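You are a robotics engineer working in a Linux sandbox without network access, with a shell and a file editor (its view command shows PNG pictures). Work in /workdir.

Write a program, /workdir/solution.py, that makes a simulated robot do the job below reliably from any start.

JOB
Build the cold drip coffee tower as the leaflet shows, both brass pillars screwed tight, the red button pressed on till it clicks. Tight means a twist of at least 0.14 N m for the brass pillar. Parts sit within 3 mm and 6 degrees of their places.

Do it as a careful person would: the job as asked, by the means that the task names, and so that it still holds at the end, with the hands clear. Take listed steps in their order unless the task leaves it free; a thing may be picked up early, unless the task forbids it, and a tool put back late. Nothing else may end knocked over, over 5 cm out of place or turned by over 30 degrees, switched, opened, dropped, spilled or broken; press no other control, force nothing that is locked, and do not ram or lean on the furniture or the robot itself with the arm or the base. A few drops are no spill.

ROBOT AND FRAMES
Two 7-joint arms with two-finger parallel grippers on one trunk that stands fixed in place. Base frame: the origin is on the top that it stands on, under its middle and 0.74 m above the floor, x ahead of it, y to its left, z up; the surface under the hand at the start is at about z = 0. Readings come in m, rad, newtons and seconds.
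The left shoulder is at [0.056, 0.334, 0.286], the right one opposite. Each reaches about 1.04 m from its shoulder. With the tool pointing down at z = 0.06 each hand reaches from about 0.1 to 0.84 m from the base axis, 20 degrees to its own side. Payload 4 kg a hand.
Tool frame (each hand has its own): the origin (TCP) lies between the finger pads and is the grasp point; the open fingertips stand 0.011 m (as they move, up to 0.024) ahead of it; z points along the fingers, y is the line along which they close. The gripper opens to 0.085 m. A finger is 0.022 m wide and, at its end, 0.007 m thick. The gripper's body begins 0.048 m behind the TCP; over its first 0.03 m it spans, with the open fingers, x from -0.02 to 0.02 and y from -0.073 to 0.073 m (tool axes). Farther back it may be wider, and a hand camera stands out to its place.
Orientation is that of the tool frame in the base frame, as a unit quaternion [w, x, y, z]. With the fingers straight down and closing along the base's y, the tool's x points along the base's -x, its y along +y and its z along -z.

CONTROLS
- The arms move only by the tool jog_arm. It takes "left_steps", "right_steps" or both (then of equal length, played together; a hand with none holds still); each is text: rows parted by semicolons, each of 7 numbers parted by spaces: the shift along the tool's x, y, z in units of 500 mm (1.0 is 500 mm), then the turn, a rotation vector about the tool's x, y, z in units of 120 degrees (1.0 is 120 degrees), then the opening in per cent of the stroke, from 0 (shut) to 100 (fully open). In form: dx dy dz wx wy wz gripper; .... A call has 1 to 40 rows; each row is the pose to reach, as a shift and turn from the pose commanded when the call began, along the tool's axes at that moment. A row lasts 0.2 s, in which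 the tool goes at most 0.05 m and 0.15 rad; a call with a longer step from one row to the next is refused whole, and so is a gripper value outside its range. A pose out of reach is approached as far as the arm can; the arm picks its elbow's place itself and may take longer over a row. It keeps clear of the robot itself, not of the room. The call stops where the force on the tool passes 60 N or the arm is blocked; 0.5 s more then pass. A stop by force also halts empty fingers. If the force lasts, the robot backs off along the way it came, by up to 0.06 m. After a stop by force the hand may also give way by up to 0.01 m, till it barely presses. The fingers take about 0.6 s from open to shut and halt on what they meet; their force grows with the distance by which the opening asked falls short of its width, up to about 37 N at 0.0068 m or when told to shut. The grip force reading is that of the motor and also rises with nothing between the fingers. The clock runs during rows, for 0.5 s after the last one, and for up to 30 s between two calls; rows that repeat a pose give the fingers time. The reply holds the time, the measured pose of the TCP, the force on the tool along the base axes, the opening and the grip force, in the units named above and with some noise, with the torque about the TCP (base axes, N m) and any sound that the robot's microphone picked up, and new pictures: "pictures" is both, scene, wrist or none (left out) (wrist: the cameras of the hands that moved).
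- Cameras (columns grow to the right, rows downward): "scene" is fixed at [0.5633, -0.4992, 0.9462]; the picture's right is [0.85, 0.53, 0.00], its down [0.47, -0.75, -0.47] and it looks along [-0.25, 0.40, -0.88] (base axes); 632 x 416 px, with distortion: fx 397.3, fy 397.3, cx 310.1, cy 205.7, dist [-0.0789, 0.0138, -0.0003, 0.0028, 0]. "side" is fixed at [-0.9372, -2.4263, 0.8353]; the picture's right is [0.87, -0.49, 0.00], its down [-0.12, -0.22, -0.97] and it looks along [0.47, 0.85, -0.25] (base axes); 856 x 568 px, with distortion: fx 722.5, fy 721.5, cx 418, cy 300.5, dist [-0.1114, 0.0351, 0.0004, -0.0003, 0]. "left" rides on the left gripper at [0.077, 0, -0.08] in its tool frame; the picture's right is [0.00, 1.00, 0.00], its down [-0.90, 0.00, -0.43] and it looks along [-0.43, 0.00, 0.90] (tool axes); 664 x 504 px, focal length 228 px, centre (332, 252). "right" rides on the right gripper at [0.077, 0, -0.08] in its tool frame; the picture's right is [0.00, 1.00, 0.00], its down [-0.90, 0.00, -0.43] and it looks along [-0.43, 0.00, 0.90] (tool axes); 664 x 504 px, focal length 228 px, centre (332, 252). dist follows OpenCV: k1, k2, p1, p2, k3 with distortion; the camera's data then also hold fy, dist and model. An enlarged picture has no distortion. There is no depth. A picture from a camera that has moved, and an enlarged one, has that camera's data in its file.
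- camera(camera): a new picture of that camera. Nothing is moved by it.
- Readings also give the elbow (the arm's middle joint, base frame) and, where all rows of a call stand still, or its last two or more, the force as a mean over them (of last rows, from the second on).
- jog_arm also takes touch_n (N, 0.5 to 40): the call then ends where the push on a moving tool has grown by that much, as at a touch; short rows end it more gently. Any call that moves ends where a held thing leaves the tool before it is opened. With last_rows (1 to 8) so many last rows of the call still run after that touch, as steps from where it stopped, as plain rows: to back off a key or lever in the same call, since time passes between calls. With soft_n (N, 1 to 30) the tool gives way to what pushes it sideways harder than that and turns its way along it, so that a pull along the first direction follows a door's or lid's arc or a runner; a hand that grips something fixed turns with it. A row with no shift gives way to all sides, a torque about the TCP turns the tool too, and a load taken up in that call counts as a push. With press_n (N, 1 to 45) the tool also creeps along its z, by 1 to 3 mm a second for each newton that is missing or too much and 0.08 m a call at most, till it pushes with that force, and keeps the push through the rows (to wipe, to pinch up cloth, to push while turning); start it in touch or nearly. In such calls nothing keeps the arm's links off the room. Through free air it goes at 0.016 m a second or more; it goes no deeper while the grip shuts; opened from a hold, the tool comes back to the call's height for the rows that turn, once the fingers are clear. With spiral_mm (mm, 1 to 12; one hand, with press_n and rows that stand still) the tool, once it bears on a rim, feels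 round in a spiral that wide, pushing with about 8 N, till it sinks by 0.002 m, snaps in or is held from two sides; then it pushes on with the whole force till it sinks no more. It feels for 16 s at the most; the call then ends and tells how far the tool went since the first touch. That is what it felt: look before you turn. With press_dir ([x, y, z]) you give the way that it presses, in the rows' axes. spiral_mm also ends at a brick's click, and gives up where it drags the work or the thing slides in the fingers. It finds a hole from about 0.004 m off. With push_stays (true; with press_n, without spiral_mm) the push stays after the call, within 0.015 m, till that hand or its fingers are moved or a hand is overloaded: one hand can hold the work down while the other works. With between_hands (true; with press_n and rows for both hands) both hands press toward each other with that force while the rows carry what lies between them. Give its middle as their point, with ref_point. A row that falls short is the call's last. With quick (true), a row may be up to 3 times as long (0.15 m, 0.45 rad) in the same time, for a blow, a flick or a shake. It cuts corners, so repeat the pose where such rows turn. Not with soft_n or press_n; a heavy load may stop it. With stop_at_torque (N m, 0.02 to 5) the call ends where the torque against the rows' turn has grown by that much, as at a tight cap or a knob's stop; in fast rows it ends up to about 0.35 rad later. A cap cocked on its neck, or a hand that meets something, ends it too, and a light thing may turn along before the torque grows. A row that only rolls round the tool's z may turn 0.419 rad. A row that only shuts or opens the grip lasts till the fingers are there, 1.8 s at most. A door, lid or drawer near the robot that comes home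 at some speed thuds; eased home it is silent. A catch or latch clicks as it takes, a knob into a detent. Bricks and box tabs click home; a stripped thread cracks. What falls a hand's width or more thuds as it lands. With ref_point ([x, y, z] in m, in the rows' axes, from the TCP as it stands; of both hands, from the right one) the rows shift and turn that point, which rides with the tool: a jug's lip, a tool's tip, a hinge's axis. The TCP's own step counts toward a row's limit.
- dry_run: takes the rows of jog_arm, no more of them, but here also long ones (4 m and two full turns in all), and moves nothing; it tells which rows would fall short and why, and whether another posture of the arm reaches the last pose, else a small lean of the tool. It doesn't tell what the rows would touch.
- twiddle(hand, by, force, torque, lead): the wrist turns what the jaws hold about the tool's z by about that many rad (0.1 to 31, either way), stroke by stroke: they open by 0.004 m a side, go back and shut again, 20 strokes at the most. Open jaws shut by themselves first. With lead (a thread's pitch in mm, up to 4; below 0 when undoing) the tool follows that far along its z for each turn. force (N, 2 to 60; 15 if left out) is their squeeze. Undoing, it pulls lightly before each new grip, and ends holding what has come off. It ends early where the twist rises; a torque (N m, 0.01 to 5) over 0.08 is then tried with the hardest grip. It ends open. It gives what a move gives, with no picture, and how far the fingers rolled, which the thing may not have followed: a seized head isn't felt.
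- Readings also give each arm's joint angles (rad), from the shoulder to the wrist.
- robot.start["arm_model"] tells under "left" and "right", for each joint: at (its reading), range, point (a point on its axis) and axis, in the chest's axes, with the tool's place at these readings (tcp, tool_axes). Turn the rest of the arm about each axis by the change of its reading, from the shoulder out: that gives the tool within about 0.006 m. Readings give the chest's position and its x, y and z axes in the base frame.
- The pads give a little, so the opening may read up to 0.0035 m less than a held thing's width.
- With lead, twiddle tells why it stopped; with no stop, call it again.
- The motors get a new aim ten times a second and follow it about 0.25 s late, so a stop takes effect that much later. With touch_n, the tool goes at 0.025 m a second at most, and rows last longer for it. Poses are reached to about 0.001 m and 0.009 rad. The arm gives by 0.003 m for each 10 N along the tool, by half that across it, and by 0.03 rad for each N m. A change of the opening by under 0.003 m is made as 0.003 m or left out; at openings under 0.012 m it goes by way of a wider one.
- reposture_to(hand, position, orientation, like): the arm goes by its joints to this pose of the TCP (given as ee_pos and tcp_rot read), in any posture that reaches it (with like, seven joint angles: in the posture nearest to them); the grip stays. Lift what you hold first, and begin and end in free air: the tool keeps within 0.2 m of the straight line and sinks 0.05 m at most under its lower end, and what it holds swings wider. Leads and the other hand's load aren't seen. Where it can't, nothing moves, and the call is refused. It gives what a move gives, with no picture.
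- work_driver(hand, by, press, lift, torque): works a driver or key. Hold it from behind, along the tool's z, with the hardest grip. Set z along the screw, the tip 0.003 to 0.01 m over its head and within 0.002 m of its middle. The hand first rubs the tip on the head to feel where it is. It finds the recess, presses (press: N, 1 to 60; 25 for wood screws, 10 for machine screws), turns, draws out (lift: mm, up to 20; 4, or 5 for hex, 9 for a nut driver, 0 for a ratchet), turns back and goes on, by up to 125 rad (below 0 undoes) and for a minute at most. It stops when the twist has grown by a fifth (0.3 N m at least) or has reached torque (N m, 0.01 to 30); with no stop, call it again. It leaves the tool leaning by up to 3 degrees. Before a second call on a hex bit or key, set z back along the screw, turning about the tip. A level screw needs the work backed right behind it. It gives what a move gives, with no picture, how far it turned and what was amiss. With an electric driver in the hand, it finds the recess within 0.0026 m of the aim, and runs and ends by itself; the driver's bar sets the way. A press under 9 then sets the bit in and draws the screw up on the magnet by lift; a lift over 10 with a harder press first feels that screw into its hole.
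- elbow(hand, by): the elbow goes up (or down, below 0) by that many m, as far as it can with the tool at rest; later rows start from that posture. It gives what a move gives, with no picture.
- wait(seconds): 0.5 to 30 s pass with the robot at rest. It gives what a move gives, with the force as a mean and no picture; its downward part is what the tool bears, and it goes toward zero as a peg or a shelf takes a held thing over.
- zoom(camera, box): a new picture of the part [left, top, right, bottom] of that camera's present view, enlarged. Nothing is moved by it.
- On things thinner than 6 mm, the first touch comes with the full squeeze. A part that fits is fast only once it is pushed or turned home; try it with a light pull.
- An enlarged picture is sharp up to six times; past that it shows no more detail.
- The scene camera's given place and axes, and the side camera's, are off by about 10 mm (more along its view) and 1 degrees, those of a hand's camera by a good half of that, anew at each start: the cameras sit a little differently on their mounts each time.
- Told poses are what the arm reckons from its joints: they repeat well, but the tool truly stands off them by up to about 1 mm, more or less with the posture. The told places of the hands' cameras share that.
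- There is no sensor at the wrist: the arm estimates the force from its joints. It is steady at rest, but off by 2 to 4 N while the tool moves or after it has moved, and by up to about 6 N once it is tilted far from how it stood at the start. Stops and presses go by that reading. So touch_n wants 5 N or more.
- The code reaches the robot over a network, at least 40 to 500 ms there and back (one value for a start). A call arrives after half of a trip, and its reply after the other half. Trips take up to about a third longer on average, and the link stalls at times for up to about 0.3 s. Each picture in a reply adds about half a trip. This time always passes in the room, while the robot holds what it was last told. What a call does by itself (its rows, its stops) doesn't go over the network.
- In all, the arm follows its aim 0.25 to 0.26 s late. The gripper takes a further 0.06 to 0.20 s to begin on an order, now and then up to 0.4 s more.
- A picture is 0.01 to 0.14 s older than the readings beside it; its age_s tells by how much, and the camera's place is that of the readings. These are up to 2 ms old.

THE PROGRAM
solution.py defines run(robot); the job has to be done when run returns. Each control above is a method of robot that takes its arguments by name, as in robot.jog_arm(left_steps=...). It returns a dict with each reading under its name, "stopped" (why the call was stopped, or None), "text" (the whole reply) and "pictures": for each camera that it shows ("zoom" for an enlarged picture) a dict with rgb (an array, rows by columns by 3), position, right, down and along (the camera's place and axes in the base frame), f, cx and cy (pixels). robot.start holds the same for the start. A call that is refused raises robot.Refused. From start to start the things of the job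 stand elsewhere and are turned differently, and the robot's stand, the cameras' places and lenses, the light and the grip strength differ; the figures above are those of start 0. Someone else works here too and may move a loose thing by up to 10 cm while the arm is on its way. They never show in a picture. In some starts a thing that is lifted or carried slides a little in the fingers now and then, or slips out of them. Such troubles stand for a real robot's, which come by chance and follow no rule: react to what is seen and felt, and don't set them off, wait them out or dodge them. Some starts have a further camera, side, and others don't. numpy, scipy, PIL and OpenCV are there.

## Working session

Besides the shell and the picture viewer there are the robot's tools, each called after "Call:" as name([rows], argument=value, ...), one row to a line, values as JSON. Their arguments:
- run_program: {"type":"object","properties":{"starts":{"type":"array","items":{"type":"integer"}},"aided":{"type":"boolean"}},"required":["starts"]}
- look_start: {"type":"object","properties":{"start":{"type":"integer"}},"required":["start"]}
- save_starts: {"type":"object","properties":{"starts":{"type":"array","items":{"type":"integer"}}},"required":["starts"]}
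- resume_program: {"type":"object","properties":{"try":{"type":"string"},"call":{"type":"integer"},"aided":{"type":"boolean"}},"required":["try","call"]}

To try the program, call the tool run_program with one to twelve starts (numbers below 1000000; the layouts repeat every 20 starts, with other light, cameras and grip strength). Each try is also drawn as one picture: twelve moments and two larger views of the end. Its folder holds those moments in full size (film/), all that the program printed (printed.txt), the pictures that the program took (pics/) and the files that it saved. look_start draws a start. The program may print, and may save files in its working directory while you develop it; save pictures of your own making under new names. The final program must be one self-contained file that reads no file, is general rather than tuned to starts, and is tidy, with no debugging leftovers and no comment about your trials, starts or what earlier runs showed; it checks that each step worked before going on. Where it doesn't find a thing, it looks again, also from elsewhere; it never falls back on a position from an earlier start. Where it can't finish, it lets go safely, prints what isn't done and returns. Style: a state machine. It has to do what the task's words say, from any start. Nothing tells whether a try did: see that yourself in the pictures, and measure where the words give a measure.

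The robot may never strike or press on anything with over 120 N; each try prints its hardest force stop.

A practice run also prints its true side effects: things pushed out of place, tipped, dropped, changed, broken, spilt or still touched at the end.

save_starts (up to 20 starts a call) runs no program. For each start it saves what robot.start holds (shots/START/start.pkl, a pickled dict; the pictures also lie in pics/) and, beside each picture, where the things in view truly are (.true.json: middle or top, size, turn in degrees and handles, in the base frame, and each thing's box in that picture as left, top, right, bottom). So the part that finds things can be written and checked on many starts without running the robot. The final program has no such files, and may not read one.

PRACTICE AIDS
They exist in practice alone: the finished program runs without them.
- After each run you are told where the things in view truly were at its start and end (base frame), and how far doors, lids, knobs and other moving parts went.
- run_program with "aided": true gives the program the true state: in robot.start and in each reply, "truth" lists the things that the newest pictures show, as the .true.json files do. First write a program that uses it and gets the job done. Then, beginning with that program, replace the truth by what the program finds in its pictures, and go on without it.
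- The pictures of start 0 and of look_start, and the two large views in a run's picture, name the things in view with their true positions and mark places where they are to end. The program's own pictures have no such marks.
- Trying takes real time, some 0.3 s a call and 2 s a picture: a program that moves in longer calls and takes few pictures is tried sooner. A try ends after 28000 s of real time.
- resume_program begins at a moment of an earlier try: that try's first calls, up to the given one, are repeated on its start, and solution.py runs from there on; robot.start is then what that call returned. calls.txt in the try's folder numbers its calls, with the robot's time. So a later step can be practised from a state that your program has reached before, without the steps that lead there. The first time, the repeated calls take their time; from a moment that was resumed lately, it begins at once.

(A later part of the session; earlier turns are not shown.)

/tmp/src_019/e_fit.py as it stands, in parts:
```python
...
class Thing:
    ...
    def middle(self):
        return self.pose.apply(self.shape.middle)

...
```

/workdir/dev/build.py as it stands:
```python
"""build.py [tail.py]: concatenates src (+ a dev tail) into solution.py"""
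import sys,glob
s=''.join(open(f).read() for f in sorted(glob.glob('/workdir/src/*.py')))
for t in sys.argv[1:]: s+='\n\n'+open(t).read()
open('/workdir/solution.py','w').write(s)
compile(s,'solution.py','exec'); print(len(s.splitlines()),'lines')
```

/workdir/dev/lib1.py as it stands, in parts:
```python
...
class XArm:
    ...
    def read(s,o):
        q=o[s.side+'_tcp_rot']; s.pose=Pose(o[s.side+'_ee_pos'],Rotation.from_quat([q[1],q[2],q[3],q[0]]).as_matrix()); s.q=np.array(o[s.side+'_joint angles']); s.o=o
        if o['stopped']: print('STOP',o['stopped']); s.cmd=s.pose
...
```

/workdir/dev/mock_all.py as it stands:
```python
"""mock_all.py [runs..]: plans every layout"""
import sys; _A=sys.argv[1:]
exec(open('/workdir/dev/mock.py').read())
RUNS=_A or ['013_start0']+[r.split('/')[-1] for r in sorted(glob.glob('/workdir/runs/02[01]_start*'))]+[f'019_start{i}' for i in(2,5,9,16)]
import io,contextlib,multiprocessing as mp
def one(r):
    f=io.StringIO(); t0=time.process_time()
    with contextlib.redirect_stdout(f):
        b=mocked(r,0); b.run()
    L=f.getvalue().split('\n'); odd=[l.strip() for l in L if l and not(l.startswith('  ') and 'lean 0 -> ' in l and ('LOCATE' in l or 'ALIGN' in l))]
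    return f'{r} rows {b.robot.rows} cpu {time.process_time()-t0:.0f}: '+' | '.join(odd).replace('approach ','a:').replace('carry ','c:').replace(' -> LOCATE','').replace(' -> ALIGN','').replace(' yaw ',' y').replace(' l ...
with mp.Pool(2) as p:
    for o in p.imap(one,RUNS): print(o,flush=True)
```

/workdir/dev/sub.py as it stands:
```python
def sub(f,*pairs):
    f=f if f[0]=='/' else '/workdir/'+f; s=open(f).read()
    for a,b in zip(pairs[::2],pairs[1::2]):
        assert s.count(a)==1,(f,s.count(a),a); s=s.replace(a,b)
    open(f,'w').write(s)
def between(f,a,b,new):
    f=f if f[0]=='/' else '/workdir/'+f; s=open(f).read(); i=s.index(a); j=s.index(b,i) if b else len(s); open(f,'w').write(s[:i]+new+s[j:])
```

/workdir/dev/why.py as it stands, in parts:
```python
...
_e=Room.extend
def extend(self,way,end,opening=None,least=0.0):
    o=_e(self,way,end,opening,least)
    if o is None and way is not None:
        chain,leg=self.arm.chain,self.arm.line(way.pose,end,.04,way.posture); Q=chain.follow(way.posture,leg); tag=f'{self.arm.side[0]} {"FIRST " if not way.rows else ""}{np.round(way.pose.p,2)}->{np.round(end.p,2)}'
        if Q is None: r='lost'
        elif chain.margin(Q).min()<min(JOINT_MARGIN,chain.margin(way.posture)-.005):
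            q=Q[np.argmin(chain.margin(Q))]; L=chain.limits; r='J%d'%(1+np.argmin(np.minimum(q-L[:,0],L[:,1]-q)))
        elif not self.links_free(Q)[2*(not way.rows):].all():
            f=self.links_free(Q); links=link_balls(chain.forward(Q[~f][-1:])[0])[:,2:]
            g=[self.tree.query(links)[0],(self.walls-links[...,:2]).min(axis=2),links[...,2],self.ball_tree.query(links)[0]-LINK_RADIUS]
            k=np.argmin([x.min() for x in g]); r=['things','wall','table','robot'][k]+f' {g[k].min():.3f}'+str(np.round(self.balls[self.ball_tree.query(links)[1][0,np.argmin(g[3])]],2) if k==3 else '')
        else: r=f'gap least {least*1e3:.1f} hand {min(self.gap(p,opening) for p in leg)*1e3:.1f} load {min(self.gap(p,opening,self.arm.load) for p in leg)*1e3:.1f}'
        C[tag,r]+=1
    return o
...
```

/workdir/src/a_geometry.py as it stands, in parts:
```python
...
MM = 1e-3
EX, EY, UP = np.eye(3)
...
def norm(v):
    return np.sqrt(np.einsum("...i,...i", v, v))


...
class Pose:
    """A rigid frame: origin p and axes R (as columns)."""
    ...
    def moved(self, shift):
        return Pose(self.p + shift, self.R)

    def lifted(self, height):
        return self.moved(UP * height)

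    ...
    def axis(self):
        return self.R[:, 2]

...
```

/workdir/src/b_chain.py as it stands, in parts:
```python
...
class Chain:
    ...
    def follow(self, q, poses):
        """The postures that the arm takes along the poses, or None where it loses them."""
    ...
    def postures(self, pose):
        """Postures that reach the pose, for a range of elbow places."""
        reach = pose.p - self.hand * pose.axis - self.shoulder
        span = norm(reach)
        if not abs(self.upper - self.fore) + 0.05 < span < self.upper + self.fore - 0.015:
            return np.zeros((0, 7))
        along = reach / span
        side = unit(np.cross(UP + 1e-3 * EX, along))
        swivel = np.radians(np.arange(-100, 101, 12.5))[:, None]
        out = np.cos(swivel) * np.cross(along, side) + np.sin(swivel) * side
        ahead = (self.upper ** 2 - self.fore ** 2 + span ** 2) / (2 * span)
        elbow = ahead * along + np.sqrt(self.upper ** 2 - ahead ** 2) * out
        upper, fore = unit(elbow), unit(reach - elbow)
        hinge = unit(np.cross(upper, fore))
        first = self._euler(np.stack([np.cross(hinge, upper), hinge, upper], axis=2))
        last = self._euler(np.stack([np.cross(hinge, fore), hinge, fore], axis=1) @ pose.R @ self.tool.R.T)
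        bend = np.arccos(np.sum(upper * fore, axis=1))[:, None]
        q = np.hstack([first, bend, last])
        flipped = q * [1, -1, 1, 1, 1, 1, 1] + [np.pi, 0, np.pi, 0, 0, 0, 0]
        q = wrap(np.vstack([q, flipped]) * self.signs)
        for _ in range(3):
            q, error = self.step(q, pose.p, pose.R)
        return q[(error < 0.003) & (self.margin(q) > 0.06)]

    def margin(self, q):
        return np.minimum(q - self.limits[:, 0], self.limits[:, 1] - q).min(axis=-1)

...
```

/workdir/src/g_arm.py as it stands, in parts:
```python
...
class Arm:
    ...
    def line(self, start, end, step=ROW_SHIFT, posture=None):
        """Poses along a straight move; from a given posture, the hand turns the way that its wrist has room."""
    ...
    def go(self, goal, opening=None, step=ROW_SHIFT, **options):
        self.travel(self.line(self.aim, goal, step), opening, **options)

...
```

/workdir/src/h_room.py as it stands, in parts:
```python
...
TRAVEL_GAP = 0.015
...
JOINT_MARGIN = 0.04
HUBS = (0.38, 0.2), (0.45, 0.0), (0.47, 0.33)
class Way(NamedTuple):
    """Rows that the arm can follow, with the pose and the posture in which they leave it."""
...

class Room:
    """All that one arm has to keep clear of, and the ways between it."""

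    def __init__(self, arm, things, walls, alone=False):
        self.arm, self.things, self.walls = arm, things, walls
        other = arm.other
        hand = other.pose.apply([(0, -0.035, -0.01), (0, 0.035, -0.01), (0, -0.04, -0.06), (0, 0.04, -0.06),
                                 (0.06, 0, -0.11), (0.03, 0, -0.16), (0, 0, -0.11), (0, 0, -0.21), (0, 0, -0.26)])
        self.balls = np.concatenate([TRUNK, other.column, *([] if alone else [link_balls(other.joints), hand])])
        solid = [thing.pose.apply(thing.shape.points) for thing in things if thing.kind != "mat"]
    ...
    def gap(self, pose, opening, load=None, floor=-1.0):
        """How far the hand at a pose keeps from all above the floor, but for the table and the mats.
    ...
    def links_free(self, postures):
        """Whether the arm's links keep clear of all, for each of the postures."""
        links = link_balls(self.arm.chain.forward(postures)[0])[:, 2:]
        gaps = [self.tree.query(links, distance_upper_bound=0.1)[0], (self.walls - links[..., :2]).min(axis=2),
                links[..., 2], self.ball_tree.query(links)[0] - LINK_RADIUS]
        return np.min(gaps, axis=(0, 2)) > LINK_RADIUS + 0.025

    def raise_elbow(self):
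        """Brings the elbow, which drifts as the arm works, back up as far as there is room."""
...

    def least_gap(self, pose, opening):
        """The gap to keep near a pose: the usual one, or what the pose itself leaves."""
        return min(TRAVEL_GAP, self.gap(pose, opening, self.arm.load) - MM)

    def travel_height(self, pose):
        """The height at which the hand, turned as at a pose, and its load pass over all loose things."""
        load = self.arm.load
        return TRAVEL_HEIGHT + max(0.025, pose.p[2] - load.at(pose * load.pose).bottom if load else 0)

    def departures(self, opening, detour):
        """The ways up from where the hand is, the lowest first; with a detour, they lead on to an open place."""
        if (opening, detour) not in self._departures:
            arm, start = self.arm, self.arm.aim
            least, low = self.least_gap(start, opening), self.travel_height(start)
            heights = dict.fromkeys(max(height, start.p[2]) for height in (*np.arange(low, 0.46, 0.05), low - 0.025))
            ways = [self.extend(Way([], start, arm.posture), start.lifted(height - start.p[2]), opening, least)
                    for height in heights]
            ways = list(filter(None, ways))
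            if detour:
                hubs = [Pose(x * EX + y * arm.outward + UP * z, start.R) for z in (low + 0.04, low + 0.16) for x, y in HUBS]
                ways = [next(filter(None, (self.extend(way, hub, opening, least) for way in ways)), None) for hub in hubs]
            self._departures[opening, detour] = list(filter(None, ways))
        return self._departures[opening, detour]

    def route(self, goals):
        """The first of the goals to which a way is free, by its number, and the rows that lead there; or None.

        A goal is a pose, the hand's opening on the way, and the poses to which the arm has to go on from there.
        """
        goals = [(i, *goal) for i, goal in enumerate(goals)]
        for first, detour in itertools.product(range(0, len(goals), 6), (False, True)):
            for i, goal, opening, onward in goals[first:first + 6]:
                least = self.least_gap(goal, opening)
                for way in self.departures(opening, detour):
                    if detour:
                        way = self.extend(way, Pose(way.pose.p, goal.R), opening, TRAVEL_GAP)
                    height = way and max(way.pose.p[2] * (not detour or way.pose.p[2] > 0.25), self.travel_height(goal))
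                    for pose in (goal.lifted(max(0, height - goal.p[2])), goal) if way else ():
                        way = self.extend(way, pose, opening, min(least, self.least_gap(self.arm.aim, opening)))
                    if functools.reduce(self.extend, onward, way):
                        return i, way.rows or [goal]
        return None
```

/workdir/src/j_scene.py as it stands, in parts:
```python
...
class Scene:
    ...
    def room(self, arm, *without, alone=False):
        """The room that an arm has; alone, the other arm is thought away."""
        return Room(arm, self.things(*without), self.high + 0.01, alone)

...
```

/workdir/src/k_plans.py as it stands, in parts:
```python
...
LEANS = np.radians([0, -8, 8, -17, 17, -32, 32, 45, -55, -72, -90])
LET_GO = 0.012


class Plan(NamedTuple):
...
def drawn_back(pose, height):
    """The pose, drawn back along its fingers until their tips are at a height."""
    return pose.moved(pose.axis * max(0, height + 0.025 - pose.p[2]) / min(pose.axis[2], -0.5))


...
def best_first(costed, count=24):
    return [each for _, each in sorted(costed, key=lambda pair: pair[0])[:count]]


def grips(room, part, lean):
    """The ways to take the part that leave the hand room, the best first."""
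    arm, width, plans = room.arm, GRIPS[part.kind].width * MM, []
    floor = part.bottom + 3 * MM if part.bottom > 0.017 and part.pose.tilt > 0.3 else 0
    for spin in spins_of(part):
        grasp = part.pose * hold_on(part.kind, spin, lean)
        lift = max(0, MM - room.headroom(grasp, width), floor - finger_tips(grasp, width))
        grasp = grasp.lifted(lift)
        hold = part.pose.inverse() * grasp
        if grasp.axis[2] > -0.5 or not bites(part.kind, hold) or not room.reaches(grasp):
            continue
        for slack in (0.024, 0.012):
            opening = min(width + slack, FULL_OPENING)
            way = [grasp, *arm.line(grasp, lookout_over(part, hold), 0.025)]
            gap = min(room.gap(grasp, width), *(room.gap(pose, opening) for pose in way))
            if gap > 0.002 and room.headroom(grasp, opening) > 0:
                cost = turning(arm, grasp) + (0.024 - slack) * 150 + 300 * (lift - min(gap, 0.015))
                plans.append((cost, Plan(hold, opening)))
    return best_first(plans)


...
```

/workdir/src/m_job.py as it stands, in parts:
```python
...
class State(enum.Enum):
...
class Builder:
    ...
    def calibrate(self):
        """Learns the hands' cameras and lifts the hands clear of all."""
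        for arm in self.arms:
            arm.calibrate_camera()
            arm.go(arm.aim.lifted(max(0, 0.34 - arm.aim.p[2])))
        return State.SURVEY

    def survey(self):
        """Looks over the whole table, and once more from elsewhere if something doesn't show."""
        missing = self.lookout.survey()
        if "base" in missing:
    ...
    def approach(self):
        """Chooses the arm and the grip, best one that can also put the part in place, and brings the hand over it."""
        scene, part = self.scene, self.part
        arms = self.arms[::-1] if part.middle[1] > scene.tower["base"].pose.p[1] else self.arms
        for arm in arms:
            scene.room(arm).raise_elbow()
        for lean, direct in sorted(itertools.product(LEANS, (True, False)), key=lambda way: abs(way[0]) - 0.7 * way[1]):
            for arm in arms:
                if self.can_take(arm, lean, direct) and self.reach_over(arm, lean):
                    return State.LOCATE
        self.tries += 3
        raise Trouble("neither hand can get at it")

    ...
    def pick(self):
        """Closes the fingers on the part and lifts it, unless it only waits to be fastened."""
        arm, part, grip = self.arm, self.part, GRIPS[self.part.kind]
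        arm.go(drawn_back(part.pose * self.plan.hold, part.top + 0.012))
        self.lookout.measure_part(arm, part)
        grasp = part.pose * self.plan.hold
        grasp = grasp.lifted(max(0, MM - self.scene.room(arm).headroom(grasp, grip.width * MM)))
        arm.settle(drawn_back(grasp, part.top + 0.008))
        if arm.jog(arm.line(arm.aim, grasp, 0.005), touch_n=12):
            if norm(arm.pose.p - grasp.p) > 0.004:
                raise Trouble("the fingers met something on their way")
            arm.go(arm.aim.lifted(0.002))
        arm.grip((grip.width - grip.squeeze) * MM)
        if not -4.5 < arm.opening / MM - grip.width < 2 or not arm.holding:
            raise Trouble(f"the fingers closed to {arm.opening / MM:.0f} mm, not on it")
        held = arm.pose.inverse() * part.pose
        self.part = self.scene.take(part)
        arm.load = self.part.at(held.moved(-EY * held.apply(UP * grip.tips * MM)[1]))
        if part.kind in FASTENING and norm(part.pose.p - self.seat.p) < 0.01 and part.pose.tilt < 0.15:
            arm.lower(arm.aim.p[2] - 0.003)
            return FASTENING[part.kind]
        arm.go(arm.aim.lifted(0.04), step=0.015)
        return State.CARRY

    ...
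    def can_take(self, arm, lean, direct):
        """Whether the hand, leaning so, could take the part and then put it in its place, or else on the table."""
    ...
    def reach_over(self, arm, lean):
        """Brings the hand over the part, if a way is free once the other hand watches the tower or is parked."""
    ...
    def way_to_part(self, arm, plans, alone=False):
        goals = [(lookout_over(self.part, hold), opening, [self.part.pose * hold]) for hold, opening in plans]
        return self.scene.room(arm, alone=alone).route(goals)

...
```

View /workdir/shots/15/pics/000_scene.png

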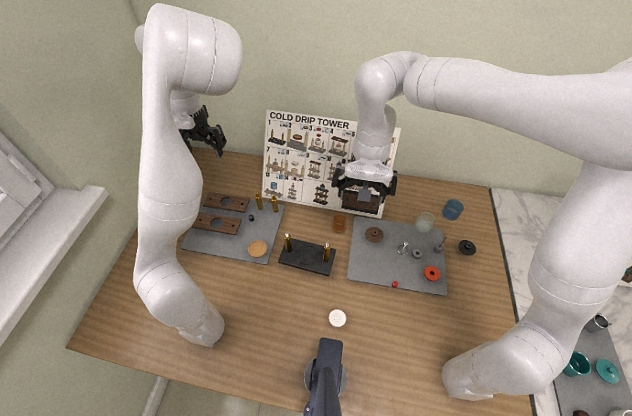

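```bash
cd /workdir; cat > /tmp/e.py <<'EOF'
exec(open('/workdir/dev/sub.py').read())
between('src/h_room.py','    def departures(self','    def route(self','''    def departures(self, opening, detour):
        """The ways up from where the hand is, the lowest first; with a detour, they lead on to an open place."""
        if (opening, detour) not in self._departures:
            arm, start = self.arm, self.arm.aim
            here, least, low = Way([], start, arm.posture), self.least_gap(start, opening), self.travel_height(start)
            if detour:
                hubs = [Pose(x * EX + y * arm.outward + UP * z, start.R) for z in (low + 0.04, low + 0.16) for x, y in HUBS]
                firsts = [*self.departures(opening, False), here]
                ways = [next(filter(None, (self.extend(way, hub, opening) for way in firsts)), None) for hub in hubs]
            else:
                rises = dict.fromkeys(max(0, height - start.p[2]) for height in (*np.arange(low, 0.46, 0.05), low - 0.025))
                ways = [self.extend(here, start.lifted(rise), opening, least)
                        or self.extend(here, start.moved(backward(start) * rise), opening, least) for rise in rises]
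            self._departures[opening, detour] = [way for way in ways if way and self.gap(way.pose, opening, arm.load) > MM]
        return self._departures[opening, detour]

''')
between('src/h_room.py','    def extend(self','    def least_gap','''    def extend(self, way, end, opening=None, least=TRAVEL_GAP):
        """The way, led on straight to a pose; None unless the arm has room for that.

        With an opening, the hand too has to keep the least gap, or the one that it sets out with.
        """
        if way is None or norm(end.p - way.pose.p) + norm(end.R - way.pose.R).sum() < 1e-6:
            return way
        chain, leg = self.arm.chain, self.arm.line(way.pose, end, 0.04, way.posture)
        postures = chain.follow(way.posture, leg)
        if postures is None or chain.margin(postures).min() < min(JOINT_MARGIN, chain.margin(way.posture) - 0.005):
            return None
        if not self.links_free(postures)[2 * (not way.rows):].all():
            return None
        if opening is not None:
            least = min(least, self.least_gap(way.pose, opening))
            if any(self.gap(pose, opening, self.arm.load) <= least for pose in leg):
                return None
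        return Way([*way.rows, *way.rows[-1:], *leg], end, postures[-1])

''')
sub('src/h_room.py','''here, least, low = Way([], start, arm.posture), self.least_gap(start, opening), self.travel_height(start)''','''here, low = Way([], start, arm.posture), self.travel_height(start)''',
'''start.lifted(rise), opening, least)''','''start.lifted(rise), opening)''','''backward(start) * rise), opening, least)''','''backward(start) * rise), opening)''',
'''Pose(way.pose.p, goal.R), opening, TRAVEL_GAP)''','''Pose(way.pose.p, goal.R), opening)''',
'''way = self.extend(way, pose, opening, min(least, self.least_gap(self.arm.aim, opening)))''','''way = self.extend(way, pose, opening, least)''',
'''class Room:
''','''def backward(pose):
    """The shift along the fingers that takes the hand one unit higher."""
    return pose.axis / min(pose.axis[2], -0.5)


class Room:
''')
sub('src/k_plans.py','''pose.moved(pose.axis * max(0, height + 0.025 - pose.p[2]) / min(pose.axis[2], -0.5))''','''pose.moved(backward(pose) * max(0, height + 0.025 - pose.p[2]))''',
'''gap = min(room.gap(grasp, width), *(room.gap(pose, opening) for pose in way))''','''gap = min(*(room.gap(grasp.lifted(up), width) for up in (0, FIRST_LIFT / 2, FIRST_LIFT)),
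                      *(room.gap(pose, opening) for pose in way))''',
'LET_GO = 0.012\n','LET_GO = 0.012\nFIRST_LIFT = 0.04\n')
sub('src/b_chain.py','self.upper + self.fore - 0.015','self.upper + self.fore - 0.03')
sub('src/m_job.py','arm.go(arm.aim.lifted(0.04), step=0.015)','arm.go(arm.aim.lifted(FIRST_LIFT), step=0.015)',
'''        scene, part = self.scene, self.part
        arms = self.arms[::-1] if part.middle[1] > scene.tower["base"].pose.p[1] else self.arms
        for arm in arms:
            scene.room(arm).raise_elbow()
        for lean, direct in sorted(itertools.product(LEANS, (True, False)), key=lambda way: abs(way[0]) - 0.7 * way[1]):
            for arm in arms:
                if self.can_take(arm, lean, direct) and self.reach_over(arm, lean):
                    return State.LOCATE
''','''        for arm in self.arms:
            self.scene.room(arm).raise_elbow()
        ways = [(abs(lean) - 0.7 * direct + 0.55 * (self.seat.p - self.part.middle) @ arm.outward, (arm, lean, direct))
                for arm in self.arms for lean in LEANS for direct in (True, False)]
        for arm, lean, direct in best_first(ways, len(ways)):
            if self.can_take(arm, lean, direct) and self.reach_over(arm, lean):
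                return State.LOCATE
''',
'''[self.part.pose * hold]) for hold, opening in plans]''','''[grasp, grasp.lifted(FIRST_LIFT)])
                 for hold, opening in plans for grasp in [self.part.pose * hold]]''')
sub('dev/why.py','least=0.0','least=TRAVEL_GAP')
EOF
python3 /tmp/e.py; export OMP_NUM_THREADS=1; time python3 dev/mock_all.py
```

```text
013_start0 rows 1216 cpu 51: OK
020_start41 rows 1508 cpu 40: a:coaster l y-40 L8 [1.5s] | c:coaster l y120 L8 [0.5s] | a:tank r y-40 L32 [1.0s] | c:tank r y-40 L32 -> SET_DOWN [4.0s] | set_down tank r y60 L32 -> CHOOSE [0.2s] | a:lid r y146 L35 [0.9s] | c:lid r y-28 L45 [0.8s] | OK
020_start43 rows 1180 cpu 35: a:carafe l y168 L16 [1.8s] | a:tank r y-138 L14 [4.1s] | OK
020_start44 rows 1254 cpu 39: a:lower deck l y90 L8 [0.3s] | c:lower deck l y20 L8 [0.2s] | a:chamber r y-120 L55 [5.9s] | c:chamber r y-70 L55 [0.3s] | a:first finial l y-90 L8 [0.9s] | c:first finial l y-140 L8 [0.4s] | a:tank r y120 L8 [0.9s] | c:tank r y150 L8 [0.3s] | OK
020_start46 rows 1220 cpu 32: a:coaster l y20 L8 [1.0s] | c:coaster l y150 L8 [0.5s] | a:carafe r y-130 L8 [2.7s] | c:carafe r y160 L8 [0.6s] | a:chamber r y90 L8 [1.4s] | c:chamber r y150 L8 [0.5s] | a:upper deck l y-90 L8 [1.2s] | c:upper deck l y156 L8 [0.2s] | a:second finial l y-30 L8 [0.8s] | c:second finial l y-130 L8 [0.4s] | a:tank r y60 L8 [0.7s] | c:tank r y150 L8 [0.3s] | a:lid r y78 L12 [1.4s] | OK
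020_start47 rows 1118 cpu 48: a:spreader r y93 L14 [1.2s] | a:first finial l y0 L8 [18.3s] | c:first finial l y70 L8 [0.5s] | a:tank r y30 L17 [0.5s] | c:tank r y-20 L17 [0.3s] | OK
020_start48 rows 1234 cpu 38: a:coaster l y40 L8 [0.9s] | c:coaster l y10 L8 [0.5s] | a:chamber r y50 L8 [0.9s] | c:chamber r y180 L8 [0.8s] | a:tank l y130 L8 [9.3s] | c:tank l y150 L8 [0.3s] | OK
020_start50 rows 1218 cpu 52: a:lower deck l y-83 L17 [0.3s] | c:lower deck l y155 L17 [0.2s] | a:second finial l y60 L8 [6.6s] | c:second finial l y0 L8 [0.4s] | a:seat r y70 L8 [1.1s] | c:seat r y150 L8 [0.4s] | OK
020_start51 rows 1141 cpu 42: a:first finial l y40 L17 [5.3s] | c:first finial l y20 L17 [0.4s] | OK
021_start52 rows 1180 cpu 39: a:tank r y40 L8 [0.9s] | c:tank r y159 L8 [0.3s] | a:button r y-100 L8 [1.9s] | c:button r y-50 L8 [0.3s] | OK
021_start53 rows 1211 cpu 37: a:carafe r y170 L8 [3.0s] | c:carafe r y-90 L8 [0.4s] | a:collar r y-161 L16 [1.8s] | c:collar r y-90 L8 [0.4s] | MOCK: cannot follow l None | second pillar, align: the l arm stopped: mock | recover second pillar l y170 L0 -> CARRY [0.0s] | a:spreader r y80 L8 [0.9s] | c:spreader r y130 L8 [0.4s] | a:tank r y38 L24 [1.1s] | c:tank r y-10 L32 [0.3s] | OK
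021_start54 rows 1154 cpu 36: a:tank r y60 L8 [0.8s] | c:tank r y140 L8 [0.3s] | OK
021_start55 rows 1082 cpu 32: a:second finial l y130 L32 [1.6s] | c:second finial l y80 L32 [0.3s] | OK
021_start57 rows 1251 cpu 29: a:coaster l y60 L8 [1.1s] | c:coaster l y120 L8 [0.4s] | a:second finial l y-0 L8 [1.2s] | c:second finial l y-120 L8 [0.4s] | a:seat r y20 L32 [0.7s] | c:seat r y-160 L32 [0.5s] | OK
021_start58 rows 1206 cpu 32: a:carafe l y60 L8 [5.0s] | c:carafe l y130 L8 [0.4s] | OK
021_start59 rows 1240 cpu 31: a:coaster l y40 L8 [0.9s] | c:coaster l y80 L8 [0.4s] | a:lid r y146 L14 [1.2s] | OK
019_start2 rows 1730 cpu 33: a:carafe r y120 L8 [1.0s] | c:carafe r y-180 L8 [0.4s] | a:lower deck r y-89 L17 [0.8s] | c:lower deck r y-179 L17 [0.2s] | a:first finial l y-70 L8 [0.6s] | c:first finial l y170 L8 [0.4s] | a:second finial l y-40 L32 [2.3s] | c:second finial l y110 L32 [1.1s] | a:seat r y40 L8 [0.9s] | c:seat r y140 L8 [0.4s] | a:tank l y-160 L8 [3.9s] | c:tank l y-120 L8 [0.3s] | a:lid r y61 L11 [1.3s] | OK
019_start5 rows 1211 cpu 41: a:carafe r y148 L15 [2.2s] | a:chamber r y40 L17 [5.6s] | c:chamber r y40 L17 -> SET_DOWN [0.7s] | set_down chamber r y110 L17 -> CHOOSE [0.3s] | a:seat r y0 L8 [1.5s] | c:seat r y-10 L8 [0.4s] | OK
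019_start9 rows 1094 cpu 37: a:seat r y10 L8 [1.4s] | c:seat r y-10 L8 [0.3s] | a:lid r y-59 L13 [1.2s] | OK
019_start16 rows 1234 cpu 39: a:carafe r y20 L8 [1.9s] | c:carafe r y-90 L8 [0.4s] | a:chamber l y100 L8 [2.5s] | c:chamber l y90 L8 [0.6s] | OK
real	6m40.697s
user	12m38.457s
sys	0m4.453s
```

```bash
cd /workdir; cp -r src /tmp/src_022; python3 dev/build.py dev/tail_log.py; df -h /workdir | tail -1; du -sh runs
```

```text
2271 lines
/dev/vda        252G  3.0G   79G   4% /
1.3G	runs
```

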